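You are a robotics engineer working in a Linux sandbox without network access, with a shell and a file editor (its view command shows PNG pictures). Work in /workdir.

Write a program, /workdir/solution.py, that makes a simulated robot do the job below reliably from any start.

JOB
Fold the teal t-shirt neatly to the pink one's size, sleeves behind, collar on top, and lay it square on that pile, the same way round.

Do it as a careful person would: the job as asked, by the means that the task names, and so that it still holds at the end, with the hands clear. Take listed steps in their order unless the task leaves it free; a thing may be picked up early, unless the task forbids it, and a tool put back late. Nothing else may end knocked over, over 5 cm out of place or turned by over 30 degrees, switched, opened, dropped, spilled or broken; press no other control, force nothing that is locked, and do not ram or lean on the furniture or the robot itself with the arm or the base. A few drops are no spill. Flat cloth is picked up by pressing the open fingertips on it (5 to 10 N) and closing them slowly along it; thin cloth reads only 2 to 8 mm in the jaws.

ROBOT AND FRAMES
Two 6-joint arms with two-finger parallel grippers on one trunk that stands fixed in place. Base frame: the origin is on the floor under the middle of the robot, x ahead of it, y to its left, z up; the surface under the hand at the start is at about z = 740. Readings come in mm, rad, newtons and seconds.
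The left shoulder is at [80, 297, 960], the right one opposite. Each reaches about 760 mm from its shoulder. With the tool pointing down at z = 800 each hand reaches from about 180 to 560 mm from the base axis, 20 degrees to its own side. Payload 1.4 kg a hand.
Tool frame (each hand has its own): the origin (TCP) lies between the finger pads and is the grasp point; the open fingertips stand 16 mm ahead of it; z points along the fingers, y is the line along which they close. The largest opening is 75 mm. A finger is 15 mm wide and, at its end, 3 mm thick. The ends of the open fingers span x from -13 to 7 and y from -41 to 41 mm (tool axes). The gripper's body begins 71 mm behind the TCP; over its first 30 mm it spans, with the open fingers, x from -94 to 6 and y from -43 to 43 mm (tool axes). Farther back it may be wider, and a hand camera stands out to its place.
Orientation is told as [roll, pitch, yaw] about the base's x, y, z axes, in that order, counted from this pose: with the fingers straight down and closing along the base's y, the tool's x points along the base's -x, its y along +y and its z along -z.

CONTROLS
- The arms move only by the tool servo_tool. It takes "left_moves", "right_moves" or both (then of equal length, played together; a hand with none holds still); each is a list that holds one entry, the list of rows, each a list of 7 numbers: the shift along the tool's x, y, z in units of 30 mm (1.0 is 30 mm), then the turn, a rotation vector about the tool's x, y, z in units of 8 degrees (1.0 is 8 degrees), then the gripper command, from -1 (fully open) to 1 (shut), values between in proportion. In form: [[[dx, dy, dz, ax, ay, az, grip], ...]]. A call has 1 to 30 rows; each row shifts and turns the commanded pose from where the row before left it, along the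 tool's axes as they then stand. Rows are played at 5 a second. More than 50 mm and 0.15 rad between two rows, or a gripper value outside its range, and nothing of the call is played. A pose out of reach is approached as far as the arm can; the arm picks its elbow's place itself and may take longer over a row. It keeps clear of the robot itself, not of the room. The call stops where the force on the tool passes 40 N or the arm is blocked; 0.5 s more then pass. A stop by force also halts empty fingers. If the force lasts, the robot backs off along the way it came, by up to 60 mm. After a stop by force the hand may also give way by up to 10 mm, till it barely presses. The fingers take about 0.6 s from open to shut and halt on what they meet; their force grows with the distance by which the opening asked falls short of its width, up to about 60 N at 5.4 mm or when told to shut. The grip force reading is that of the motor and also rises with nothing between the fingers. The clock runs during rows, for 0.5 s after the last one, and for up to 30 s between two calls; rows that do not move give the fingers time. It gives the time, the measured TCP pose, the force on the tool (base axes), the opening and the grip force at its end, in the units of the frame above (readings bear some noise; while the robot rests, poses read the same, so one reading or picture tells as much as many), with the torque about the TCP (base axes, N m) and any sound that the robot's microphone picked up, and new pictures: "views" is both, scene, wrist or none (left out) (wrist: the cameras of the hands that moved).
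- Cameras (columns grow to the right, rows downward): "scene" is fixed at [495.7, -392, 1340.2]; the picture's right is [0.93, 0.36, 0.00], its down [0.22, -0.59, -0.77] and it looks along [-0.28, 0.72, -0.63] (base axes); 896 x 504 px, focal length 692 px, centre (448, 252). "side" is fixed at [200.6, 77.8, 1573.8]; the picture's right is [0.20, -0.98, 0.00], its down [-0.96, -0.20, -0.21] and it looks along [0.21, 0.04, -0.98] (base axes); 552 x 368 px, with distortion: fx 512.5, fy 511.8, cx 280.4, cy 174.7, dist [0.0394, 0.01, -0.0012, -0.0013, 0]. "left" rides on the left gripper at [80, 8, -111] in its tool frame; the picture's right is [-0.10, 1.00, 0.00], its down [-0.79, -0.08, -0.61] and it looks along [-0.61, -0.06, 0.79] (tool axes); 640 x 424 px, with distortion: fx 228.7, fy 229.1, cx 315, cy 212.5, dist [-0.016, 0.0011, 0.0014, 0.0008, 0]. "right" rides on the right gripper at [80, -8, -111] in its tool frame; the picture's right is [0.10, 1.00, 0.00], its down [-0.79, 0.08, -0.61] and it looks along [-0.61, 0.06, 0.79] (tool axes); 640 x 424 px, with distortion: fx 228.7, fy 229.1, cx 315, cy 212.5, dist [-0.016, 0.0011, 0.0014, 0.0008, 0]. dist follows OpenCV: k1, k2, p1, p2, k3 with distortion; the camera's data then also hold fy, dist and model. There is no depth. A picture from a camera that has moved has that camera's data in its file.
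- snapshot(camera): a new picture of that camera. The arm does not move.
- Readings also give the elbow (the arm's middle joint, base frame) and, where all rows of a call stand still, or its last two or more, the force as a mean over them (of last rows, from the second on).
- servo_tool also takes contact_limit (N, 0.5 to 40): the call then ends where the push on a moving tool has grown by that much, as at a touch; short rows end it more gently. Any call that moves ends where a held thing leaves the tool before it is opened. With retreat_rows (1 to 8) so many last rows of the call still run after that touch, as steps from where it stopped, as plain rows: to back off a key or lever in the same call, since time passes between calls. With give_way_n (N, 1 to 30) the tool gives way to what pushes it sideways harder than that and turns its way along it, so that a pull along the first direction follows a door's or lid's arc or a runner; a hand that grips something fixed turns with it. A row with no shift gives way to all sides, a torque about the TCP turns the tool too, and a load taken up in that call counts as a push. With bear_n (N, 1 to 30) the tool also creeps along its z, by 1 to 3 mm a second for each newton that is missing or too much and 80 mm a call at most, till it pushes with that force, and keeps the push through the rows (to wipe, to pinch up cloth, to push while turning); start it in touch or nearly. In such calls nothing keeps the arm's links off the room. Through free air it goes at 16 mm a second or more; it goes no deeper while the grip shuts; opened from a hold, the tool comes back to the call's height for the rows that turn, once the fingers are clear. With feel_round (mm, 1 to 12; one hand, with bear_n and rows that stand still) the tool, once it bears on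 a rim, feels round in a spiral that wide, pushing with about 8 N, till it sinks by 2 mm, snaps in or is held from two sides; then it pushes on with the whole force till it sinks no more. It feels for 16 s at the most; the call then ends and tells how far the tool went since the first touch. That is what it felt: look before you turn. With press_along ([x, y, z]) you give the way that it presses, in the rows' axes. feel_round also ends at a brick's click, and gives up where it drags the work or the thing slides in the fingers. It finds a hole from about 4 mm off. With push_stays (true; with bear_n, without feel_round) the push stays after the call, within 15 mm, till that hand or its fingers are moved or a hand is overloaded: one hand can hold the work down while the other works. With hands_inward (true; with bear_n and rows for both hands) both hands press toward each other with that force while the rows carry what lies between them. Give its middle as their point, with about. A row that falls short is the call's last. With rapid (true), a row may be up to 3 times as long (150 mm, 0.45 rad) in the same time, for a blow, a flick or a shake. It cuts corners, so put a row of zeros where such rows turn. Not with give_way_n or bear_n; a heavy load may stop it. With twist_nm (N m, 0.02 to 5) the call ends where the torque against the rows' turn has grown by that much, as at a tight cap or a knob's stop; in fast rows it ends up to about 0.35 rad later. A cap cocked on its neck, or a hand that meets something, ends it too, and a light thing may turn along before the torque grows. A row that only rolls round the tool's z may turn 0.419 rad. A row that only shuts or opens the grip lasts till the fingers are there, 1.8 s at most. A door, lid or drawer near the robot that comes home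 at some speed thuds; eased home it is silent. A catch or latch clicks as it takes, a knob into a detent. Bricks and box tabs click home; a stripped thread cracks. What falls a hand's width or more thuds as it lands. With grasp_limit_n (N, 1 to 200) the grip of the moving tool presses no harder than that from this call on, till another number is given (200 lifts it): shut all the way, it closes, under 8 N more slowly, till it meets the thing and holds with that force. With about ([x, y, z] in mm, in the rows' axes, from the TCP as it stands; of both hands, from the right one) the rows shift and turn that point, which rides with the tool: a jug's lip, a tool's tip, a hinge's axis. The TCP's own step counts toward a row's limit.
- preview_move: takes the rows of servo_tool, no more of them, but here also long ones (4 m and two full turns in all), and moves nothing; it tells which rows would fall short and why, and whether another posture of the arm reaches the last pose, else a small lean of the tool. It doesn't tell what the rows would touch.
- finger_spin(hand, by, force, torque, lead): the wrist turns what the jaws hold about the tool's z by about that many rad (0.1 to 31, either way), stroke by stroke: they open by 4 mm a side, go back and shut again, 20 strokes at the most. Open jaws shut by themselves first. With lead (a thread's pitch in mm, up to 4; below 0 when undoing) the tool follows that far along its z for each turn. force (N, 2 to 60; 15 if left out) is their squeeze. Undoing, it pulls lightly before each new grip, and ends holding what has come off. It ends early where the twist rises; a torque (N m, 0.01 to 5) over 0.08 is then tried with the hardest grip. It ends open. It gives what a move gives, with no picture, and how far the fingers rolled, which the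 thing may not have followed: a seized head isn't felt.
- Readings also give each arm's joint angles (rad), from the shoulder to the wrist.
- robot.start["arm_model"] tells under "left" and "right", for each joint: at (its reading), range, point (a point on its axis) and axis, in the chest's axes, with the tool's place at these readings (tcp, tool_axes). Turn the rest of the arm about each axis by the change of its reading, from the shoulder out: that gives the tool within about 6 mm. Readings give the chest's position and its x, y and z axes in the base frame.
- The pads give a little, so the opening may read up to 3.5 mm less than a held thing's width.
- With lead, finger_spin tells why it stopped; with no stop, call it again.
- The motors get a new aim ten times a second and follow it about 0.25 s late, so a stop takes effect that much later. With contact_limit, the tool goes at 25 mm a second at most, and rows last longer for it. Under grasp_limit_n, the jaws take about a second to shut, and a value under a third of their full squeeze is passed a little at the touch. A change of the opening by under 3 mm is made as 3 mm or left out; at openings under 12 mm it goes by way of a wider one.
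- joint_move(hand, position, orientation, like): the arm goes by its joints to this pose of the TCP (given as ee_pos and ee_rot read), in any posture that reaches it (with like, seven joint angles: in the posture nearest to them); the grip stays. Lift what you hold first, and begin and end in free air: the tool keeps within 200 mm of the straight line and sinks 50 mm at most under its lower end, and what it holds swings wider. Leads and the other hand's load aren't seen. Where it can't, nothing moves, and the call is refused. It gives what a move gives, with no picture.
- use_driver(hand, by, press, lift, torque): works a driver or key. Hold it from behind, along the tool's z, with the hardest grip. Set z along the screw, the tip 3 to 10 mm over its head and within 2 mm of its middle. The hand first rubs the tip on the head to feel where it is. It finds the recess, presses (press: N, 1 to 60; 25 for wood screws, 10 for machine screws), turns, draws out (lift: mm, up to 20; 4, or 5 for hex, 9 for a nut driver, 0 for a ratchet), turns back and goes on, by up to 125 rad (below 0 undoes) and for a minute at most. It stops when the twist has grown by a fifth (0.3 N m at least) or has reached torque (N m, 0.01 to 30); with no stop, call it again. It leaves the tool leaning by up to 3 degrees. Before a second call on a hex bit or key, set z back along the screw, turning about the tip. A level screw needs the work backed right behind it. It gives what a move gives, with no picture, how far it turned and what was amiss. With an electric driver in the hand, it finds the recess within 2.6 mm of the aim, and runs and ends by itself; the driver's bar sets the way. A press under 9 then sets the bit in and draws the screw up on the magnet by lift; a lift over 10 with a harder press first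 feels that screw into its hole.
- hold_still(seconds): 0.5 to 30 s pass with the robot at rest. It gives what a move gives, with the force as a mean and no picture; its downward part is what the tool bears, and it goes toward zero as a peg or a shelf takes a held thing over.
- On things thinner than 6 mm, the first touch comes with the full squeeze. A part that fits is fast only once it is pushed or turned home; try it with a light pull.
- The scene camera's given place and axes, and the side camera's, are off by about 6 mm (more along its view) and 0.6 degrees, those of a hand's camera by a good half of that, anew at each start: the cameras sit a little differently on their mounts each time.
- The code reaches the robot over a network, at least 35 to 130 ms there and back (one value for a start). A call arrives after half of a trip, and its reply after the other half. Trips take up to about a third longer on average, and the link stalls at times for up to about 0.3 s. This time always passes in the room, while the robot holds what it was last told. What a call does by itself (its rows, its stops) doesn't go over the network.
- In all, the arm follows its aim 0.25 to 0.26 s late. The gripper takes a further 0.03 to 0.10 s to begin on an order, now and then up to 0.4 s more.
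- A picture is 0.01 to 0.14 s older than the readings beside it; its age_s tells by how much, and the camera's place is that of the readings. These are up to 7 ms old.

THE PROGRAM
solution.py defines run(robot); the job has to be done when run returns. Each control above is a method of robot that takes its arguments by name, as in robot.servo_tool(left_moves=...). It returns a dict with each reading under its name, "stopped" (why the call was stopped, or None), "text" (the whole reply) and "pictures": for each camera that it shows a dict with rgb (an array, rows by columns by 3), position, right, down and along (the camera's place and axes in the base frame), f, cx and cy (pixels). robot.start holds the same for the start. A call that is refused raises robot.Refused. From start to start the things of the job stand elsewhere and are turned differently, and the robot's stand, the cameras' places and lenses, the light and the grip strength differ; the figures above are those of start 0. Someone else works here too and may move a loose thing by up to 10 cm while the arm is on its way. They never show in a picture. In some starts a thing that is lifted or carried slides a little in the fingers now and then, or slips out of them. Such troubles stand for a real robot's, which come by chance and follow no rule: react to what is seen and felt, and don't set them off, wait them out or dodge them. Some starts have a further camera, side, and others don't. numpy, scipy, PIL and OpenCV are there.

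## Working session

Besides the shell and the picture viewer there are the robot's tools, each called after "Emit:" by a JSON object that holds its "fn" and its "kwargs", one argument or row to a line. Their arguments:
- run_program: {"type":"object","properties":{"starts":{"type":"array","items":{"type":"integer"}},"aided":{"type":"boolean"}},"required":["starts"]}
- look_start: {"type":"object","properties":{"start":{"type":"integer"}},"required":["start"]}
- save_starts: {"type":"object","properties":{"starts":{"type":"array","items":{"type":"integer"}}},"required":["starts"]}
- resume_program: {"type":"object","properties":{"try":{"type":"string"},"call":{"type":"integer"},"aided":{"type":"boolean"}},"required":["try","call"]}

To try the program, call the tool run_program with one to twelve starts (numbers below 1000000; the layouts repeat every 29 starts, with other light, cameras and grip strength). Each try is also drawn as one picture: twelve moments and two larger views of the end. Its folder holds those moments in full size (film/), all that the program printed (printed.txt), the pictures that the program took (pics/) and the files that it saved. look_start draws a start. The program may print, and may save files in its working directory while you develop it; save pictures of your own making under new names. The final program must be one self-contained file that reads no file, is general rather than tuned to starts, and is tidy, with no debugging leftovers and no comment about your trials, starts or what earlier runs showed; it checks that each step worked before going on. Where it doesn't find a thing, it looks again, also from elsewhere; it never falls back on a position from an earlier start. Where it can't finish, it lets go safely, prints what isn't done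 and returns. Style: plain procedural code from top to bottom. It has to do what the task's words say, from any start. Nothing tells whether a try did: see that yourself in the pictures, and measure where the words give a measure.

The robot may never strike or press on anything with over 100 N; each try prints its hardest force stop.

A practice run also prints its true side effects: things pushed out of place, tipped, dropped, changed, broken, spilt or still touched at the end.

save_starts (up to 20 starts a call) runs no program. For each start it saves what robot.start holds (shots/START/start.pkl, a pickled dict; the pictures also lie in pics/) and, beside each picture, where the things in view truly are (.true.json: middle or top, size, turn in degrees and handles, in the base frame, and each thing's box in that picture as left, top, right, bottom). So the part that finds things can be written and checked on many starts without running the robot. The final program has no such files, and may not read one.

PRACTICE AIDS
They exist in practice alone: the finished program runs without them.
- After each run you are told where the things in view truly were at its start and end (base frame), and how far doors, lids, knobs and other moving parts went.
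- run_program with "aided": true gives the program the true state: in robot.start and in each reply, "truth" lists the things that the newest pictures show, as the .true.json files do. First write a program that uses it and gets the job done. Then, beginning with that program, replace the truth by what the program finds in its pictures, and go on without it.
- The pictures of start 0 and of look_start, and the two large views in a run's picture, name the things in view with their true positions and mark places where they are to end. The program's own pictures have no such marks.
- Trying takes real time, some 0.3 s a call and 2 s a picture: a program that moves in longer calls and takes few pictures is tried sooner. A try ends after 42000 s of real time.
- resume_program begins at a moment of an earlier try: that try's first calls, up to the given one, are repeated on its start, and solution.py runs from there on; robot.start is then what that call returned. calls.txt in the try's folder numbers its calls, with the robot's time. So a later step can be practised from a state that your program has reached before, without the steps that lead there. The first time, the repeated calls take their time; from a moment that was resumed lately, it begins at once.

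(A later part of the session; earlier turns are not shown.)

```bash
cd /workdir; cat dev/x_dev.py; echo ------; cat dev/x_fix.py; echo -----; cat dev/x_multi.py; echo ----; cat dev/mkstate.py dev/mkf.sh dev/mkm.sh dev/tv2.py; ls runs | tail -50
```

```text
# ---- dev logging (not part of the final program)
import os, time, traceback, sys, pickle
np.set_printoptions(precision=1, suppress=True, linewidth=200)
LOG = open('log.txt', 'w'); T0 = time.time(); N = [0]; RIG = []; PAT = 0
def log(*a): LOG.write(' '.join(str(x) for x in a) + '\n'); LOG.flush()
def start_number(): return int(os.environ.get('DRY') or os.getcwd().split('start')[-1])
def stage():
    names = [f.name for f in traceback.extract_stack()]; names = names[names.index("run") + 2:] if 'run' in names else names
    return '/'.join(n for n in dict.fromkeys(names) if n not in ('stage', 'play', 'glide', 'match', 'run', 'look', 'logged', '<dictcomp>', '<listcomp>', 'servo_tool', 'do_job'))[:30]
_play, _match, _look, _run, _measure, _stirred = play, match, look, run, measure, stirred
def true_teal(r):
    for t in r.get('truth', []):
        if 'teal' in t['name']: log('   TRUE', np.array(t['own_corners']).astype(int).tolist(), t['neck'], t['top_z'], 'wall %.0f' % (time.time() - T0))
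def play(rig, rows, **kw):
    RIG[:] = [rig]
    st = stage(); extra = (st in SHOW) and 'bear_n' not in kw
    _play(rig, rows, **kw, **({'views': 'both'} if extra else {})); r = rig['now']; N[0] += 1
    for h in rows:
        log('%3d %-26s t=%.1f %s' % (N[0], st, r['clock'], h[0]), fingertips(rig, h), np.degrees(r[h + '_ee_rot']).round(), 'F', np.array(r[h + '_ft_force']).round(), 'w', r[h + '_grip_width'], r[h + '_grasp_force'], r['stopped'] or '')
    for l in r['text'].split('\n'):
        if 'reach' in l or 'sound' in l or 'left the' in l: log('   !!', l[:200])
    if extra: true_teal(r)
SHOW = ('lay_on_pile',)
def look(rig, camera):
    N[0] += 1; v = _look(rig, camera)
    if not os.environ.get('DRY'): pickle.dump({k: v[k] for k in ('lens', 'position', 'pivot', 'axes')}, open('view_%03d_%s.pkl' % (N[0], camera), 'wb'))
    return v
def match(view, rim, model, frame, *a):
    r = _match(view, rim, model, frame, *a)
    if 'search' in [f.name[:6] for f in traceback.extract_stack()] or 'learn' in stage(): return r
    log('    match', stage(), 'frame', r[0], 'moved', r[0] - frame, 'lean', r[1], 'met %.2f' % r[2], len(rim[0])); return r
def stirred(a, b):
    log('    stirred', [int((~grown(~(a['teal'] & b['wood'] | a['wood'] & b['teal']), k)).sum()) for k in (0, 2, 4)]); return _stirred(a, b)
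def measure(patch, near):
    r = _measure(patch, near); log('    measure', stage(), r[0], 'len %.0f' % r[1], r[2].round()); return r
def logged(f):
    def logged(*a):
        r = f(*a); log('  =', f.__name__, {k: v for k, v in r.items() if k not in ('model', 'viewpoint')} if isinstance(r, dict) else r, a[0]['errors'] if f.__name__ == 'calibrate' else ''); return r
    return logged
calibrate, find_pile, search_shirt, search_print, find_halved, follow_pile, take_side = (logged(f) for f in (calibrate, find_pile, search_shirt, search_print, find_halved, follow_pile, take_side))
_pinch = pinch
def pinch(rig, grips, *a):
    log('  grips', {h: np.array(g) for h, g in grips.items()}); return _pinch(rig, grips, *a)
def run(robot):
    v = VAR.get(start_number(), {}); globals().update(v); log('VAR', v)
    _run(robot)
K = [0]
def shoot(rig, name, cams=(RIGHT,)):
    for cam in cams:
        if cam not in rig['cast']: continue
        r = rig['robot'].snapshot(camera=cam); p = dict(r['pictures'][cam]); K[0] += 1
        if cam in HANDS:
            tip, axes = read_pose(rig, cam); sh, turn = misreading(rig, cam, tip, axes)
            v = displaced(dict(position=np.array(p['position']) + axes @ rig['errors'][cam][9:], pivot=tip, axes=np.array([p['right'], p['down'], p['along']])), turn, sh)
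            p.update(position=v['position'], right=v['axes'][0], down=v['axes'][1], along=v['axes'][2]); p['free'] = ~gripper_mask(dict(v, lens=np.array([[p['f'], 0, p['cx']], [0, p['f'], p['cy']], [0, 0, 1]]), teal=p['rgb'][..., 0]), tip + sh, turn @ axes, 22); true_teal(r)
        cv2.imwrite('m_%02d_%s_%s.png' % (K[0], name, cam), p['rgb'][..., ::-1]); pickle.dump({k: v for k, v in p.items() if k != 'rgb'}, open('m_%02d_%s_%s.pkl' % (K[0], name, cam), 'wb'))
def at(f, u, v, z, yaw, tilt=0, roll=0): return {RIGHT: aim_at(place(f, (u, v)), PILE_TOP + z, f[2] + yaw, tilt, roll)}
def top(rig, f, name):
    glide(rig, [at(f, -10, -60, 215, 80)]); shoot(rig, name, (RIGHT, 'scene'))
def scan(rig, f, name):
    keep = rig['opening'][RIGHT]; rig['opening'][RIGHT] = 22
    for u, v in ((-30, -50), (20, -50), (20, 10), (-30, 10), (-30, 70), (20, 70)):
        glide(rig, [at(f, u, v, 130, 80)]); shoot(rig, 'n' + name)
    top(rig, f, name); rig['opening'][RIGHT] = keep
furrow = (lambda f: lambda *a: (lambda r: (log('  = furrow %.2f' % r), r)[1])(f(*a)))(furrow)
_lay_keys = lay_keys
def lay_keys(rig, frame, *a):
    r = _lay_keys(rig, frame, *a); log('  = widest_swing', within(frame, r[5][LEFT])[1].round(), [int(k[LEFT][4]) for k in r[:9]], 'trim', a[-1]); return r
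_inspect = inspect; INS = [0]; SCAN = 0
def inspect(rig, pile):
    r = _inspect(rig, pile); INS[0] += 1; name = 'i%d' % INS[0] if 'lay_on' in stage() else 'end'
    log('  = inspect', name, np.array(list(r[0].values())).round(2).tolist(), r[1])
    if not os.environ.get('DRY'): scan(rig, pile['frame'], 'end') if SCAN and name == 'end' else shoot(rig, name, (RIGHT,))
    return r
------
# ---- resumed practice of the corner's repair (dev only)
def start_number(): return int(os.environ.get('DRY') or __import__('re').findall(r'start(\d+)', os.getcwd())[-1])
K = [0]
def shoot(rig, name, cams=(RIGHT,)):
    for cam in cams:
        if cam not in rig['cast']: continue
        r = rig['robot'].snapshot(camera=cam); p = dict(r['pictures'][cam]); K[0] += 1
        if cam in HANDS:
            tip, axes = read_pose(rig, cam); sh, turn = misreading(rig, cam, tip, axes)
            v = displaced(dict(position=np.array(p['position']) + axes @ rig['errors'][cam][9:], pivot=tip, axes=np.array([p['right'], p['down'], p['along']])), turn, sh)
            p.update(position=v['position'], right=v['axes'][0], down=v['axes'][1], along=v['axes'][2]); p['free'] = ~gripper_mask(dict(v, lens=np.array([[p['f'], 0, p['cx']], [0, p['f'], p['cy']], [0, 0, 1]]), teal=p['rgb'][..., 0]), tip + sh, turn @ axes, 22); true_teal(r)
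        cv2.imwrite('m_%02d_%s_%s.png' % (K[0], name, cam), p['rgb'][..., ::-1]); pickle.dump({k: v for k, v in p.items() if k != 'rgb'}, open('m_%02d_%s_%s.pkl' % (K[0], name, cam), 'wb'))
def at(f, u, v, z, yaw, tilt=0, roll=0): return {RIGHT: aim_at(place(f, (u, v)), PILE_TOP + z, f[2] + yaw, tilt, roll)}
def top(rig, f, name):
    glide(rig, [at(f, -10, -60, 215, 80)]); shoot(rig, name, (RIGHT, 'scene'))
def scan(rig, f, name):
    keep = rig['opening'][RIGHT]; rig['opening'][RIGHT] = 22
    for u, v in ((-30, -50), (20, -50), (20, 10), (-30, 10), (-30, 70), (20, 70)):
        glide(rig, [at(f, u, v, 130, 80)]); shoot(rig, 'n' + name)
    top(rig, f, name); rig['opening'][RIGHT] = keep
def stroke(rig, f, way, yaw, opening=36, speed=70):
    rig['opening'][RIGHT] = opening
    glide(rig, [at(f, *way[0][:2], 100, yaw), at(f, *way[0][:2], 60, yaw)])
    glide(rig, [at(f, *w, yaw) for w in way] + [at(f, *way[-1][:2], 70, yaw)], speed)
def pat(rig, f, spots, yaw, opening=60, z=2):
    rig['opening'][RIGHT] = opening
    glide(rig, [at(f, *spots[0], 90, yaw)])
    glide(rig, [at(f, *s, h, yaw) for s in spots for h in (62, z, z + 1, 62)], 130)
def run(robot):
    st = STATE[start_number()]
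    rig = dict(robot=robot, now=robot.hold_still(seconds=0.5), opening={h: 22 for h in HANDS}, aim={LEFT: OVERVIEW[LEFT], RIGHT: aim_at((0, 0), 0, st['frame'][2] + 88)},
               errors={h: np.array(st['errors'][h]) for h in HANDS}, chests=[], picked={}, cast={c: np.array(v) for c, v in st['cast'].items()})
    experiment(rig, np.array(st['frame']))
def nudge(rig, f, spot, by, yaw, opening=30, z=8):
    rig['opening'][RIGHT] = opening; end = np.add(spot, by)
    glide(rig, [at(f, *spot, 100, yaw), at(f, *spot, 55, yaw)])
    glide(rig, [at(f, *spot, z, yaw), at(f, *spot, z - 1, yaw)], 90)
    glide(rig, [at(f, *end, z - 1, yaw)], 40)
    glide(rig, [at(f, *end, 70, yaw)], 120)
-----

# ---- repeated lays (dev only)
def across2(rig, aim):
    for tilt in sorted(range(-18, 61, 2), key=abs):
        tip, axes = as_read(rig, LEFT, aim + aim_at((0, 0), 0, 0, tilt))
        if aim[4] + tilt <= 10 and room(LEFT, tip, axes[None])[0] > 0.035 and np.linalg.norm((tip + axes @ CAMERA - MOUNT[RIGHT])[:2]) > 118:
            return aim + aim_at((0, 0), 0, 0, tilt)
def keys_for(rig, frame, held, fold, az=None, du=0, span=0, up=0, turn=0, roll=82, ryaw=25, S=96, low_drag=0, rroll=-15):
    def key(v, height, turns, k=0, m=0):
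        f = moved(frame, k * du, v, k * turn)
        return {h: aim_at(place(f, (held[h] + AHEAD - SIDE[h] * m * span / 2, 0)), PILE_TOP + height - SIDE[h] * m * up / 2, turns[h][0] + (k * turn if h == RIGHT else 0), *turns[h][1:]) for h in HANDS}
    high = {LEFT: (-8, 0, roll) if az is None else (frame[2], az, roll), RIGHT: (frame[2] + ryaw, 52, rroll)}
    far = {LEFT: (frame[2], -12 if az is None else az, 90), RIGHT: (frame[2] + 18, 56, -4)}
    over = {LEFT: (frame[2] - 8, 0, 80), RIGHT: (frame[2] + 25, 38, -18)}
    back = {LEFT: (frame[2] - 8, 0, 62), RIGHT: (frame[2] + 25, 22, -20)}
    low = {LEFT: (frame[2] - 8, -9, 38), RIGHT: (frame[2] + 25, 12, -10)}
    for swing in range(S, 20, -2):
        slant = np.sqrt(CHORD ** 2 - (swing - 20) ** 2)
        first = [key(135, 400, high, 1, 1), key(135, 370, high, 1, 1), key(97, 313, high, 1, 1), key(60, slant + 15, high, 0.3, 1), key(10, slant, high, 0, 1)]
        if low_drag: first = [key(200, 400, high, 1, 1), key(200, 370, high, 1, 1), key(165, 290, high, 1, 1), key(120, 225, high, 0.3, 1), key(30, 225, high, 0, 1)]
        middle = first + [key(-swing, slant, far, 0, 0.5), key(-swing, 208, far), key(-0.36 * swing, 180, over), key(20, 125, back)]
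        middle = [{**aims, LEFT: across2(rig, aims[LEFT])} for aims in middle]
        if all(aims[LEFT] is not None for aims in middle):
            log('    swing', swing, [round(k[LEFT][3] + k[LEFT][4] - frame[2]) for k in middle])
            return middle + [key(62, 72, back), key(fold - 28, 35, low), key(fold - 14, 18, low)], high, back
    raise Trouble('the pile is out of reach')
WAYS = dict(N=dict(), Z=dict(az=-30), Y=dict(az=-30, span=-8), U=dict(du=-35), V=dict(az=-30, du=-35), T=dict(span=7), M=dict(az=-30, up=12), H=dict(az=-20, turn=18),
            W=dict(az=-30, low_drag=1), R=dict(az=-30, ryaw=40, rroll=0), P=dict(az=8), X=dict(az=-30, roll=100))
ORDER = 'NZNUNYTVPMHWRX'
def lay_on_pile(rig, held, pile, fold):
    frame = pile['frame']
    start, end = dict(rig['aim']), keys_for(rig, frame, held, fold, **WAYS[ORDER[0]])[0][0]
    def between(way, turned, z):
        return {h: np.r_[start[h][:2] + way * (end[h] - start[h])[:2], z, start[h][3:] + turned * (end[h] - start[h])[3:]] for h in HANDS}
    glide(rig, [between(0.05, 0.3, TABLE + 170), between(0.2, 0.8, TABLE + 350), between(0.45, 0.8, PILE_TOP + 400)], 125)
    for i, name in enumerate(ORDER):
        log('  LAY', name); tag = '%x%s_' % (i, name)
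        try:
            keys, high, back = keys_for(rig, frame, held, fold, **WAYS[name])
            glide(rig, keys[:1], 160)
            if not os.environ.get('DRY'): shoot(rig, tag + 'hang', (LEFT, 'scene'))
            glide(rig, keys[1:7], SPEED, watch=False)
            if not os.environ.get('DRY'): shoot(rig, tag + 'swing', (LEFT,))
            glide(rig, keys[7:], SPEED, watch=False)
            if not os.environ.get('DRY'): shoot(rig, tag + 'end', (LEFT, 'scene', 'side'))
        except Trouble as trouble:
            log('   !! TROUBLE', trouble)
        if i < len(ORDER) - 1:
            neutral = {LEFT: (-8, 0, 82), RIGHT: (frame[2] + 25, 52, -15)}
            glide(rig, [{h: aim_at(place(frame, (held[h] + AHEAD, v)), PILE_TOP + z, *t[h]) for h in HANDS} for v, z, t in ((75, 90, back), (40, 230, neutral), (90, 400, neutral))], 200, watch=False)
    let_go(rig, HANDS, 22 * heading(frame[2] + 90))
SHOW = (); FURROW = 9
----
"""python3 dev/mkstate.py BATCH -> dev/x_state.py: what the program knew in each try (for resumed practice runs)"""
import sys, re, glob, json, numpy as np, cv2
ns={}; exec(''.join(open(f'/workdir/src/{f}.py').read() for f in ('a_head','b_kin','c_move','d_see')),ns)
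S={}
for d in glob.glob(f'/workdir/runs/{sys.argv[1]}_start*'):
    t=open(d+'/log.txt').read(); arr=lambda s:[float(x) for x in s.split(',')]
    l=[l for l in t.split('\n') if '= calibrate' in l][-1]; e=re.findall(r"array\(\[(.*?)\]",l)
    l=[l for l in t.split('\n') if '= find_pile' in l][-1]; f=arr(re.search(r"array\(\[(.*?)\]",l).group(1)); size=[float(x) for x in re.findall(r"float64\((.*?)\)",l)]
    l=[l for l in t.split('\n') if '= follow_pile' in l]
    if l: f=[float(x) for x in l[-1].split('[')[1].split(']')[0].split()]
    cast={p.split('_')[-1][:-4]:ns['colour_cast'](dict(rgb=cv2.imread(p)[...,::-1].copy())).round(3).tolist() for p in glob.glob(d+'/pics/000_*.png')}
    S[int(d.split('start')[-1])]=dict(errors=dict(left=arr(e[0]),right=arr(e[1])),frame=f,size=size,cast=cast)
open('/workdir/dev/x_state.py','w').write('STATE = '+repr(S)+'\n')
cd /workdir; cat src/a_head.py src/b_kin.py src/c_move.py src/d_see.py src/e_job.py dev/x_dev.py dev/var.py dev/x_state.py dev/x_fix.py dev/x_exp.py > solution.py
cd /workdir; cat src/a_head.py src/b_kin.py src/c_move.py src/d_see.py src/e_job.py dev/x_dev.py dev/x_multi.py dev/var.py > solution.py
"""python3 dev/tv2.py BATCH names size: rectified views, the named ones side by side -> /tmp/a.png"""
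import sys; sys.path.insert(0,'/workdir/dev')
from multi import *
exec(open('/workdir/dev/x_state.py').read())
size=int(sys.argv[3]); out=[]
for d in sorted(glob.glob(f'/workdir/runs/{sys.argv[1]}_start*'),key=lambda d:int(d.split('start')[-1])):
    s=int(d.split('start')[-1])
    if s not in STATE: continue
    for name in sys.argv[2].split(','):
      for p in sorted(glob.glob(f'{d}/m_*_{name}_right.png')):
        f=np.array(STATE[s]['frame'])
        im=crop(p,f,size,(-160,160,-160,160),795); k=size/320; cv2.rectangle(im,(int(53*k),int(39*k)),(int(267*k),int(281*k)),(255,255,255),1)
        cv2.putText(im,'%d (%d) %s'%(s,s%29,p.split('_')[-2]),(3,15),0,0.55,(0,255,255),2); out.append(im)
grid(out,1900//size,'/tmp/a.png')
031_start56
031_start67
032_start100
032_start101
032_start106
032_start107
032_start109
032_start113
032_start114
032_start88
032_start90
032_start92
032_start96
032_start99
033_start117
033_start118
033_start119
033_start123
033_start128
033_start129
033_start133
033_start136
033_start138
033_start141
033_start142
033_start143
034_start145
034_start146
034_start148
034_start149
034_start152
034_start155
034_start158
034_start161
034_start165
034_start166
034_start170
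034_start173
035_start147
035_start150
035_start151
035_start153
035_start154
035_start156
035_start157
035_start159
035_start160
035_start162
035_start163
035_start181
```

```bash
cd /workdir; cat runs/035_start151/log.txt | cut -c1-220 | head -120; ls runs/035_start151; sed -n 60,100p runs/035_start151/calls.txt | cut -c1-160
```

```text
VAR {}
  2 calibrate/find_shirt/overview t=1.7 l [ 305.7  149.7 1001.1] [ -1.  -1. -12.] F [ 1. -0.  0.] w 22.4 0.1 
  2 calibrate/find_shirt/overview t=1.7 r [280.5 -99.7 998.4] [ 4. -1.  8.] F [4. 3. 4.] w 22.4 0.1 
  = search_shirt (array([190.1, 167.7,  -6.3]), array([-1.4, -1.8,  0.5]), np.float64(0.9935125115848007)) 
  = search_shirt (array([200.3, 148.8,  -4.8]), array([ 2.6, -5. , 13.1]), np.float64(1.0)) 
    match calibrate frame [184.4 148.9  -3.3] moved [-10.8  -9.3   2.2] lean [ 0.2  0.1 -0.3] met 0.84 735
  5 calibrate                  t=6.6 r [ 258.5 -418.2 1001.2] [0. 0. 0.] F [-2.  2. -1.] w 22.4 0.1 
  6 calibrate/learn_errors     t=7.6 l [ 305.4  149.7 1000.6] [ -0.  -1. -12.] F [ 3. -0.  3.] w 22.4 0.0 
  8 calibrate/learn_errors     t=10.6 l [365.5 110.3 943.7] [ 3. 13. 56.] F [ 2. -1. -0.] w 22.4 0.0 
 10 calibrate/learn_errors     t=14.1 l [334.7 -10.2 969.5] [-72. -15.  70.] F [0. 0. 2.] w 22.4 0.0 
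 12 calibrate/learn_errors     t=16.6 l [278.9 169.6 938. ] [-63.   3.  22.] F [-3. -4. -0.] w 22.4 0.1 
 14 calibrate/learn_errors     t=21.7 l [ 400.6  285.6 1042.4] [ 72. -20. -79.] F [-3. -0. -0.] w 22.4 0.1 
 16 calibrate/learn_errors     t=25.1 l [456.6 285.3 935. ] [ -3.   5. -94.] F [-5.  0. -1.] w 22.4 0.1 
 18 calibrate/learn_errors     t=29.3 l [ 263.1  335.5 1000. ] [ 1. -2. -3.] F [ 1. -2.  2.] w 22.4 0.1 
 19 calibrate/learn_errors     t=31.8 r [ 281.5 -104.1 1001.5] [ 4. -1.  8.] F [ 1.  0. -0.] w 22.4 0.1 
 21 calibrate/learn_errors     t=33.6 r [ 334.5 -133.   922.6] [  6.  20. -11.] F [-4. -2. -1.] w 22.4 0.1 
 23 calibrate/learn_errors     t=37.0 r [316.4 132.5 985.8] [ 69. -18. -58.] F [-1. -4. -1.] w 22.4 0.0 
 25 calibrate/learn_errors     t=42.0 r [263.2 -23.2 944.9] [-71.  -9.  68.] F [1. 1. 0.] w 22.4 0.0 
 27 calibrate/learn_errors     t=44.9 r [284.9 -47.4 911.4] [-12.  10.  75.] F [-4. -4. -1.] w 22.4 0.0 
 29 calibrate/learn_errors     t=49.7 r [ 261.5 -416.1  998.5] [ 0. -1. -1.] F [-2.  1. -3.] w 22.4 0.1 
    stirred [0, 0, 0]
  = calibrate [189.5 149.7  -3.3] {'left': array([  1.5,   0.2,   0.1,  -2.6,   0.3,  -1.4, -17.1, -10.9,   0.9,  -5. ,  -2.5,  -2.5]), 'right': array([  0.8,  -1.1,   0.9,  -5.5,   0.8,  -0.5, -18.3,  -7.6,  -2.4,   2.1
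 31 spot_pile/overview         t=52.1 r [ 280.2 -102.9 1002.8] [ 5. -1.  7.] F [-2. -3. -2.] w 22.4 0.1 
 33 find_pile                  t=53.4 r [ 302.4  -87.5 1008. ] [ 6. -0. -5.] F [-3. -2. -0.] w 22.4 0.0 
    measure find_pile/measure [ 361.2 -307.1   -8.1] len 237 [195. 200. 203. 206. 208. 210. 211. 212. 213.]
  = find_pile {'frame': array([ 361.2, -307.1,   -8.1]), 'length': np.float64(237.36820315381112), 'width': np.float64(212.69253812913917)} 
 35 take_middle                t=57.0 l [452.5 291.1 869.5] [ -2.   1. -86.] F [-4.  2. -1.] w 22.4 0.0 
 35 take_middle                t=57.0 r [442.3 -21.8 878.3] [ 1. -3. 57.] F [-1. -1.  1.] w 22.4 0.1 
    match take_middle frame [186.5 148.2  -3.6] moved [-2.9 -1.5 -0.2] lean [-0.2  0.1 -2.2] met 0.99 983
    match take_middle frame [186.4 149.2  -2.8] moved [-3.1 -0.5  0.5] lean [ 0.4 -0.2 -2. ] met 1.00 1034
  grips {'left': array([452.7, 287. , -83.6,   0. ]), 'right': array([435.3, -18.4,  67.2,   0. ])}
 39 take_middle/pinch          t=58.8 l [455.4 287.3 785.1] [ -2.   0. -87.] F [2. 0. 1.] w 42.2 0.1 
 39 take_middle/pinch          t=58.8 r [428.4 -23.  770.6] [ 4.  6. 67.] F [-6. -4.  0.] w 42.2 0.0 
    stirred [0, 0, 0]
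 41 take_middle/pinch          t=60.0 l [450.8 285.3 754.6] [ -3.   1. -87.] F [-5.  1.  2.] w 42.2 0.0 
 41 take_middle/pinch          t=60.0 r [437.5 -18.2 755.1] [ 3.  4. 66.] F [-6. -4.  1.] w 42.2 0.1 
 42 take_middle/pinch/bear     t=62.2 l [451.5 284.8 739.3] [ -2.   1. -87.] F [0. 1. 4.] w 42.2 0.0 
 43 take_middle/pinch/bear     t=64.3 r [438.3 -15.9 740.9] [ 3.  4. 66.] F [4. 2. 1.] w 42.2 0.1 
 44 take_middle/pinch/bear     t=67.9 l [454.5 286.6 738.9] [ -1.   1. -87.] F [ 0. -0.  9.] w 3.2 59.6 
 45 take_middle/pinch/bear     t=72.2 r [438.5 -14.8 739.9] [ 2.  3. 66.] F [ 0. -1.  8.] w 3.2 58.5 
 46 take_middle/pinch/set_fingers t=73.2 l [454.4 286.5 738.8] [ -1.   1. -87.] F [0. 0. 8.] w 3.2 59.3 
 46 take_middle/pinch/set_fingers t=73.2 r [438.5 -14.8 739.9] [ 2.  3. 66.] F [-1.  0.  9.] w 3.2 58.6 
 47 take_middle/pinch/shift    t=74.4 l [447.1 284.8 767.7] [ -3.   1. -87.] F [ 0. -1. -1.] w 3.2 59.4 
 47 take_middle/pinch/shift    t=74.4 r [432.2 -20.1 754.9] [ 2.  3. 66.] F [-1. -1. -2.] w 3.2 58.9 
 48 halve                      t=78.2 l [ 565.   155.9 1027.8] [ 23. -15. -87.] F [-6.  2. -3.] w 3.2 58.9 
 48 halve                      t=78.2 r [ 567.3 -153.9 1033.4] [-21. -21.  74.] F [8. 3. 3.] w 3.2 58.8 
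 49 halve                      t=82.5 l [314.2 152.8 751.8] [  1.  -5. -82.] F [ 2. -1.  1.] w 3.2 58.7 
 49 halve                      t=82.5 r [ 313.4 -158.2  756. ] [ 3. -3. 69.] F [1. 1. 0.] w 2.9 58.9 
 50 halve/let_go/set_fingers   t=88.3 l [312.5 154.4 750.8] [  1.  -5. -82.] F [-0. -1.  0.] w 22.1 0.1 
 50 halve/let_go/set_fingers   t=88.3 r [ 310.1 -161.8  754.7] [ 3. -2. 68.] F [ 0. -0.  0.] w 22.1 0.0 
 51 halve/let_go/shift         t=89.8 l [292.  160.6 816.6] [ -2.  -1. -83.] F [ 0. -0. -2.] w 22.1 0.1 
 51 halve/let_go/shift         t=89.8 r [ 289.1 -166.1  817. ] [ 4.  1. 68.] F [-1. -1. -0.] w 22.1 0.0 
 52                            t=92.6 r [ 301.7  -88.1 1006.8] [ 6. -3.  3.] F [-2. -0. -2.] w 22.1 0.1 
    match follow_pile frame [ 361.  -306.1   -8.1] moved [-0.1  1.   0. ] lean [-0.  -0.   0.1] met 1.00 430
    match follow_pile frame [ 361.  -306.1   -8.1] moved [ 9.7 70.2  0. ] lean [-0.  -0.   0.1] met 1.00 430
    match follow_pile frame [ 361.  -306.    -8.1] moved [-10.  -68.3   0. ] lean [-0.  -0.   0.1] met 1.00 430
    match follow_pile frame [ 361.  -306.1   -8.1] moved [69.1 -8.9  0. ] lean [-0.   0.   0.1] met 1.00 430
    match follow_pile frame [ 360.9 -306.1   -8.1] moved [78.9 60.4 -0. ] lean [-0.   0.   0.1] met 1.00 430
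    match follow_pile frame [ 361.  -306.    -8.1] moved [ 59.3 -78.1   0. ] lean [-0.  -0.   0.1] met 1.00 430
    match follow_pile frame [ 361.1 -306.1   -8.1] moved [-69.4  10.8   0. ] lean [-0.  -0.   0.1] met 1.00 430
    match follow_pile frame [ 382.3 -318.1   17.7] moved [-38.3  68.1  25.8] lean [-0.  -0.   0.1] met 0.23 430
    match follow_pile frame [ 377.9 -243.1   -2.1] moved [-62.4   4.4   6. ] lean [-0.  -0.1  0.5] met 0.25 430
  = follow_pile [ 361.2 -307.1   -8.1] 
 54 take_side/find_halved      t=96.1 l [ 284.7  127.  1000.6] [  0.  -2. -15.] F [ 2. -2. -1.] w 22.1 0.0 
 54 take_side/find_halved      t=96.1 r [ 329.9 -217.   984. ] [ 2.  1. 18.] F [-1. -0.  0.] w 22.1 0.0 
  = search_print (array([ 42.4, -31.3,   4. ]), np.float32(0.9475975)) 
    match take_side/find_halved frame [304.5  13.8   1.3] moved [ 0.8 26.9 -2.7] lean [-0. -0.  0.] met 0.73 489
  = find_halved (array([305.1, -13. ,   1.3]), array([525.2,   2.4,   4. ])) 
  grips {'left': array([305.7,  97.4,  -6.7,   4. ])}
 57 take_side/pinch            t=98.6 l [308.5  98.8 786.2] [ 1. -3. -9.] F [1. 0. 1.] w 42.2 0.0 
    stirred [0, 0, 0]
 59 take_side/pinch            t=99.8 l [305.2  97.4 755.1] [ 1. -2. -9.] F [-3.  1.  2.] w 42.2 0.1 
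 60 take_side/pinch/bear       t=102.0 l [304.8  96.9 740.9] [  1.  -2. -10.] F [0. 2. 7.] w 42.2 0.1 
 61 take_side/pinch/bear       t=105.1 l [305.2  96.4 740.8] [  1.  -3. -10.] F [0. 0. 9.] w 5.4 40.3 
 62 take_side/pinch/set_fingers t=106.1 l [305.1  96.4 740.8] [  1.  -3. -10.] F [ 0. -1.  9.] w 5.4 40.1 
 63 take_side/pinch/shift      t=107.2 l [298.8 100.9 774.2] [  2.  -1. -10.] F [-1.  1. -1.] w 5.4 40.3 
 64 take_side                  t=109.6 l [306.5  97.2 777. ] [-54.  -6.   1.] F [ 1. -0.  1.] w 5.1 38.9 
 65 take_side                  t=111.9 r [497.3  -3.8 906. ] [  0. -27.  25.] F [5. 3. 2.] w 22.1 0.0 
 66 take_side                  t=113.2 r [498.5  74.2 847.2] [ -1. -27.  26.] F [-7. -7. -1.] w 22.1 0.0 
    match take_side frame [534.9  29.7  -0.3] moved [10.7 13.3 -0.3] lean [-0. -0.  0.] met 0.61 532
  grips {'right': array([494.9, 118.1,  26.3,  33. ])}
 69 take_side/pinch            t=114.8 r [500.  120.5 782.5] [ -1. -28.  26.] F [ 5.  5. -1.] w 41.9 0.1 
    stirred [0, 0, 0]
 71 take_side/pinch            t=116.1 r [495.7 117.7 753.2] [ -1. -27.  26.] F [-1. -1.  0.] w 41.9 0.0 
 72 take_side/pinch/bear       t=118.2 r [497.8 121.6 746.8] [ -0. -30.  26.] F [2. 1. 4.] w 41.9 0.1 
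 73 take_side/pinch/bear       t=121.0 r [499.9 121.3 746.6] [  1. -34.  25.] F [1. 1. 7.] w 5.1 50.4 
 74 take_side/pinch/set_fingers t=122.0 r [499.8 121.2 746.3] [  1. -34.  25.] F [1. 0. 8.] w 5.1 50.6 
 75 take_side/pinch/shift      t=123.3 r [482.5 105.3 750.4] [ -3. -25.  27.] F [ 6.  7. -1.] w 5.1 50.4 
  = take_side {'left': np.float64(-107.17517892984274), 'right': np.float64(78.22796746682017)} 
  = widest_swing -87.0 [-24, -26, -30, -30, -28, -12, -12, 0, 0] trim [0. 0. 0.]
 76 lay_on_pile/hang           t=128.2 l [ 298.9  -14.  1179.2] [-78.   4. -18.] F [4. 1. 1.] w 5.1 38.0 
 76 lay_on_pile/hang           t=128.2 r [ 485.3  -20.1 1176.5] [ 21. -48.   3.] F [6. 4. 5.] w 4.8 49.6 
    match lay_on_pile/follow_pile frame [ 369.2 -309.    -7.8] moved [ 8.  -1.9  0.3] lean [ 0.1  0.  -0.2] met 0.94 225
    match lay_on_pile/follow_pile frame [ 369.1 -309.9   -7.4] moved [17.8 66.4  0.7] lean [ 0.   0.  -0.1] met 0.93 225
    match lay_on_pile/follow_pile frame [ 373.4 -287.6  -11.8] moved [  2.4 -49.8  -3.8] lean [ 0.  -0.  -0.1] met 0.51 225
    match lay_on_pile/follow_pile frame [ 293.5 -301.7    0.1] moved [ 1.7 -4.5  8.2] lean [-0.  0.  0.] met 0.18 225
    match lay_on_pile/follow_pile frame [ 298.7 -305.5    1.6] moved [16.7 61.   9.7] lean [-0.   0.   0.1] met 0.18 225
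    match lay_on_pile/follow_pile frame [ 294.6 -302.4    6.7] moved [ -7.1 -74.5  14.7] lean [-0.  0.  0.] met 0.15 225
    match lay_on_pile/follow_pile frame [ 431.3 -318.5   -0.2] moved [ 0.9 -1.6  7.9] lean [-0. -0.  0.] met 0.33 225
    match lay_on_pile/follow_pile frame [ 369.3 -309.4   -7.9] moved [-51.4  76.8   0.2] lean [ 0.  -0.  -0.1] met 0.94 225
    match lay_on_pile/follow_pile frame [ 438.3 -233.1   11.2] moved [-2.  14.5 19.3] lean [-0. -0.  0.] met 0.57 225
  = follow_pile [ 361.2 -307.1   -8.1] 
  = widest_swing -87.0 [-24, -26, -30, -30, -28, -12, -12, 0, 0] trim [0. 0. 0.]
 78 lay_on_pile                t=131.1 l [ 278.6 -162.5 1185.2] [-82.   4. -33.] F [-4.  3. -3.] w 5.1 37.2 
 78 lay_on_pile                t=131.1 r [ 462.6 -188.6 1173.4] [ 24. -43.  -2.] F [ 0.  0. -1.] w 4.8 49.0 
 79 lay_on_pile                t=135.3 l [ 247.7 -378.5  994.9] [-89.   0. -21.] F [0. 1. 0.] w 5.1 37.4 
 79 lay_on_pile                t=135.3 r [ 434.6 -411.9  990.9] [ 16. -52.  -3.] F [-1. -1.  3.] w 4.8 48.9 
 80 lay_on_pile                t=139.1 l [ 265.1 -215.3  803.8] [-39.   6. -25.] F [ 5. -6. -1.] w 4.8 36.4 
 80 lay_on_pile                t=139.1 r [ 449.4 -238.3  798.6] [12. -6. 13.] F [-6.  0.  1.] w 4.8 48.8 
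 81 lay_on_pile                t=140.6 l [ 263.1 -207.1  798.2] [-56.   3. -15.] F [ 4. -4. -1.] w 4.8 36.6 
 82 lay_on_pile/let_go/set_fingers t=141.8 r [ 453.6 -236.4  798.5] [12. -7. 13.] F [-1. -0.  0.] w 21.8 0.1 
 83 lay_on_pile/let_go/shift   t=143.4 r [ 459.8 -215.2  861.8] [12. -6. 13.] F [-1. -1. -2.] w 21.8 0.1 
 84 lay_on_pile/inspect        t=146.2 r [ 368.2 -260.4 1047.8] [-10.  -3.  79.] F [ 2. -1.  0.] w 21.8 0.0 
 86 lay_on_pile/inspect        t=147.6 r [ 357.6 -330.6 1046.3] [-10.  -1.  79.] F [3. 1. 3.] w 21.8 0.1 
  = search_print (array([ -20.4, -228.3,  -12.1]), np.float32(0.9381962)) 
  = furrow 0.33
  = inspect i1 [0.29, 0.5, 0.07, 0.06, 0.12, 1.64] [12.6 -7.3 -1.4]
 88 lay_on_pile/retake         t=150.6 r [ 445.7 -262.2  972.6] [-2. -4. 23.] F [-7. -2. -3.] w 21.8 0.0 
  grips {'right': array([ 453.9, -219.8,   16.9,    0. ])}
 90 lay_on_pile/retake/pinch   t=152.3 r [ 456.5 -219.7  834.9] [ 1.  5. 16.] F [ 0. -0.  1.] w 41.9 0.1 
calls.txt
film
film.png
log.txt
m_01_i1_right.pkl
m_01_i1_right.png
m_02_i2_right.pkl
m_02_i2_right.png
m_03_end_right.pkl
m_03_end_right.png
pics
printed.txt
solution.py
view_001_scene.pkl
view_003_left.pkl
view_004_right.pkl
view_007_left.pkl
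view_009_left.pkl
view_011_left.pkl
view_013_left.pkl
view_015_left.pkl
view_017_left.pkl
view_020_right.pkl
view_022_right.pkl
view_024_right.pkl
view_026_right.pkl
view_028_right.pkl
view_030_scene.pkl
view_032_right.pkl
view_034_right.pkl
view_036_left.pkl
view_037_right.pkl
view_038_scene.pkl
view_040_scene.pkl
view_053_right.pkl
view_055_left.pkl
view_056_scene.pkl
view_058_scene.pkl
view_067_right.pkl
view_068_scene.pkl
view_070_scene.pkl
view_077_left.pkl
view_085_right.pkl
view_087_right.pkl
view_089_scene.pkl
view_091_scene.pkl
view_105_right.pkl
view_107_right.pkl
view_109_scene.pkl
view_111_scene.pkl
view_129_right.pkl
view_131_right.pkl
60 102.0 s servo_tool
61 105.1 s servo_tool
62 106.1 s servo_tool
63 107.2 s servo_tool
64 109.6 s servo_tool
65 111.9 s servo_tool
66 113.2 s servo_tool
67 113.3 s snapshot
68 113.4 s snapshot
69 114.8 s servo_tool
70 114.9 s snapshot
71 116.1 s servo_tool
72 118.2 s servo_tool
73 121.0 s servo_tool
74 122.0 s servo_tool
75 123.3 s servo_tool
76 128.2 s servo_tool
77 128.3 s snapshot
78 131.1 s servo_tool
79 135.3 s servo_tool
80 139.1 s servo_tool
81 140.6 s servo_tool
82 141.8 s servo_tool
83 143.4 s servo_tool
84 146.2 s servo_tool
85 146.2 s snapshot
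86 147.6 s servo_tool
87 147.6 s snapshot
88 148.0 s snapshot
89 150.6 s servo_tool
90 150.6 s snapshot
91 152.3 s servo_tool
92 152.3 s snapshot
93 153.5 s servo_tool
94 155.7 s servo_tool
95 159.2 s servo_tool
96 160.8 s servo_tool
97 161.9 s servo_tool
98 166.1 s servo_tool
99 167.3 s servo_tool
100 171.5 s servo_tool
```

```bash
cd /workdir; cat src/b_kin.py; cat dev/x_exp.py; grep -n "def furrow" -A22 src/d_see.py
```

```text
# ---------------------------------------------------------------- arm geometry

def heading(degrees):
    return np.array([np.cos(np.radians(degrees)), np.sin(np.radians(degrees))])


def aim_at(spot, z, yaw, tilt=0, roll=0):
    return np.array([*spot, z, yaw, tilt, roll], float)


def tool_axes(yaw, tilt, roll):
    """Tool turned by yaw about the vertical, its fingers pointing ahead by tilt and to the right by roll."""
    return Rot.from_euler('ZXY', [yaw, -roll, -tilt], degrees=True).as_matrix() @ DOWN


def outward(hand, point):
    """The level direction from the hand's shoulder to the point."""
    way = np.r_[point[:2] - MOUNT[hand][:2], 0]
    return way / np.linalg.norm(way)


def arm_angles(hand, tip, axes):
    """For each of these tool axes with the fingertips at tip: the arm's angles from the shoulder out, and its stretch."""
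    x, z = axes[:, :, 0], axes[:, :, 2]
    wrist = tip + axes @ WRIST - MOUNT[hand]
    turn = np.arctan2(wrist[:, 1], wrist[:, 0])
    out = np.c_[np.cos(turn), np.sin(turn), 0 * turn]
    sideways = np.arcsin(np.clip(np.cross(out, z)[:, 2], -1, 1))
    pitch = np.arctan2((z * out).sum(1), z[:, 2]) % (2 * np.pi)
    ahead = (wrist * out).sum(1) - LINKS[0] - LINKS[3] * np.sin(pitch)
    up = wrist[:, 2] - LINKS[3] * np.cos(pitch)
    stretch = (ahead ** 2 + up ** 2 - LINKS[1] ** 2 - LINKS[2] ** 2) / (2 * LINKS[1] * LINKS[2])
    bend = np.arccos(np.clip(stretch, -1, 1))
    shoulder = np.arctan2(ahead, up) - np.arctan2(LINKS[2] * np.sin(bend), LINKS[1] + LINKS[2] * np.cos(bend))
    front = np.cos(pitch)[:, None] * out - np.sin(pitch)[:, None] * UP
    roll = np.arctan2((np.cross(front, x) * z).sum(1), (front * x).sum(1))
    return np.array([turn, shoulder, bend, pitch - shoulder - bend, sideways, roll, stretch])


def effects(hand, tip, axes):
    """How each error of an arm turns (rows 0 to 2) and shifts (rows 3 to 5) its hand's camera about the fingertips.

    The errors are those of its six joints, of the place of the whole arm, and of the camera's place on the gripper.
    """
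    turn, *bends = arm_angles(hand, tip, axes[None])[:4, 0]
    out, across = np.array([[np.cos(turn), np.sin(turn), 0], [-np.sin(turn), np.cos(turn), 0]])
    links = [np.sin(slope) * out + np.cos(slope) * UP for slope in (np.pi / 2, *np.cumsum(bends))]
    points = MOUNT[hand] + np.cumsum([0 * UP, *(LINKS[:, None] * links), 0 * UP], axis=0)
    pins = np.array([UP, across, across, across, np.cross(across, links[3]), axes[:, 2]])
    return np.block([[pins.T, np.zeros((3, 6))], [np.radians(np.cross(pins, tip - points)).T, np.eye(3), axes]])


def misreading(rig, hand, tip, axes):
    """The shift and the turn that take a pose of the fingertips as it is read to the true one."""
    twist = effects(hand, tip, axes)[:, :9] @ rig['errors'][hand][:9]
    return twist[3:], Rot.from_rotvec(twist[:3], degrees=True).as_matrix()


def room(hand, tip, axes):
    """How far (about in rad) each of these tool axes, with the fingertips at tip, is from the arm's limits."""
    _, _, bend, nod, sideways, roll, stretch = arm_angles(hand, tip, axes)
    joints = [3 * (0.97 - stretch), 2.76 - bend, 1.5 - abs(nod - 0.24), 1.45 - abs(sideways), 2.0 - abs(roll)]
    bulk = np.array([[80, 0, -127], [-75, 20, -101], [-75, -20, -101], [-10, 25, -101], [-10, -25, -101]])
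    points = tip + np.einsum('nij,kj->nki', axes, bulk)
    stand = np.maximum(points[..., 0] - 182, points[..., 2] - 865) - [8, 31, 31, 23, 23]
    return np.min(joints + [stand.min(1) / 100], axis=0)


def posture(hand, tip, wanted, before):
    """Tool axes within reach that are nearest to those wanted: leaned along the arm and turned as little as may be."""
    if room(hand, tip, wanted[None])[0] > 0.03:
        return wanted
    lean, sway, turn = (a.ravel() for a in np.meshgrid(np.arange(-20, 96, 3.0), np.arange(-24, 25, 6.0), np.arange(-48, 49, 8.0)))
    x, y, _ = outward(hand, tip)
    axes = (Rot.from_rotvec(np.outer(lean, [y, -x, 0]) + np.outer(sway, [x, y, 0]), degrees=True)
            * Rot.from_rotvec(np.outer(turn, [0, 0, 1]), degrees=True)).as_matrix() @ wanted
    jump = np.degrees(np.arccos(np.clip((np.einsum('nij,ij->n', axes, before) - 1) / 2, -1, 1)))
    cost = lean ** 2 + 2 * sway ** 2 + 2 * turn ** 2 + jump ** 2 + 1e6 * np.maximum(0.03 - room(hand, tip, axes), 0)
    return axes[cost.argmin()]


def as_read(rig, hand, aim):
    """The fingertips' place and the tool's axes as they will be read when the hand is truly at aim."""
    tip, axes = np.array(aim[:3], float), tool_axes(*aim[3:])
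    shift, turn = misreading(rig, hand, tip, axes)
    return tip - shift, turn.T @ axes


def least_tilt(rig, hand, spot, yaw):
    """The smallest tilt with which the hand reaches this spot of the table at ease."""
    for tilt in range(46):
        tip, axes = as_read(rig, hand, aim_at(spot, TABLE, yaw, tilt))
        if room(hand, tip, axes[None])[0] > 0.06:
            break
    return tilt


def read_pose(rig, hand):
    """Where the fingertips are read to be, and the tool's axes."""
    axes = Rot.from_euler('xyz', rig['now'][hand + '_ee_rot']).as_matrix() @ DOWN
    return np.array(rig['now'][hand + '_ee_pos']) + TIP * axes[:, 2], axes


def fingertips(rig, hand):
    tip, axes = read_pose(rig, hand)
    return tip + misreading(rig, hand, tip, axes)[0]


def grip_value(opening):
    return float(np.clip(1 - opening / 37.5, -1, 1))


def plan(rig, keys, speed):
    """Poses, row by row, through keys, each of which maps the hands that move to their aims; and each key's row."""
    hands = list(keys[0])
    tips = {h: [read_pose(rig, h)[0]] for h in hands}
    axes = {h: [read_pose(rig, h)[1]] for h in hands}
    last = {h: np.r_[fingertips(rig, h), rig['aim'][h][3:]] for h in hands}
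    marks = []
    for key in keys:
        change = {h: np.array(key[h], float) - last[h] for h in hands}
        steps = int(max(np.abs(change[h] * [1, 1, 1, 2, 2, 2]).max() for h in hands) / 35) + 1
        for h in hands:
            for share in np.arange(1, steps + 1) / steps:
                tip, wanted = as_read(rig, h, last[h] + share * change[h])
                tips[h].append(tip)
                axes[h].append(posture(h, tip, wanted, axes[h][-1]))
            last[h] = np.array(key[h], float)
        marks.append(len(tips[hands[0]]) - 1)
    turns = {h: Rot.from_matrix(axes[h]) for h in hands}
    effort = np.max([np.linalg.norm(np.diff(tips[h], axis=0), axis=1) / (speed / 5) for h in hands]
                    + [(turns[h][:-1].inv() * turns[h][1:]).magnitude() / 0.13 for h in hands], axis=0)
    clock = np.r_[0, np.cumsum(effort + 1e-6)]
    pace = np.r_[0, 0.5, np.ones(int(clock[-1])), 0.5]
    times = np.minimum(np.cumsum(pace) / pace.sum(), 1) * clock[-1]
    path = {h: (np.array([np.interp(times, clock, c) for c in np.transpose(tips[h])]).T,
                Slerp(clock, turns[h])(times).as_matrix()) for h in hands}
    return path, np.searchsorted(times, clock[marks] - 1e-6)


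def rows_along(tips, axes, opening):
    shifts = np.einsum('nij,ni->nj', axes[:-1], np.diff(tips - TIP * axes[:, :, 2], axis=0)) / 30
    turns = Rot.from_matrix(axes[:-1].transpose(0, 2, 1) @ axes[1:]).as_rotvec(degrees=True) / 8
    return np.c_[shifts, turns, np.full(len(shifts), grip_value(opening))].tolist()
def experiment(rig, f):
    stroke(rig, f, [(-15, -135, 10), (-50, -122, 8), (-90, -112, 8), (-125, -108, 10)], 20, 8)
    top(rig, f, 'a')
    stroke(rig, f, [(-55, -88, 34), (-85, -88, 30), (-125, -90, 28)], 30, 30)
    top(rig, f, 'b')
    pat(rig, f, [(-98, -85)], 30, 30)
    top(rig, f, 'c')
209:def furrow(view, frame):
210-    """How dark a line of shade runs across the near right quarter of the folded shirt, as a pleat there casts it."""
211-    teal, shade = (from_above(view, view[layer], PACKET, 1, frame, (-145, 0, -120, -30)) for layer in ('teal', 'shade'))
212-    dips = cv2.morphologyEx(cv2.blur(shade * (teal > 0.99), (9, 1)), cv2.MORPH_BLACKHAT, np.ones((25, 1)))
213-    return np.percentile((dips * ~grown(teal < 0.99, 5))[20:125, 10:80].max(0), 65)
214-
215-
216-def stirred(before, after):
217-    """Whether the shirt has moved between two pictures of a fixed camera."""
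218-    changed = before['teal'] & after['wood'] | before['wood'] & after['teal']
219-    return (~grown(~changed, 4)).sum() > 150
```

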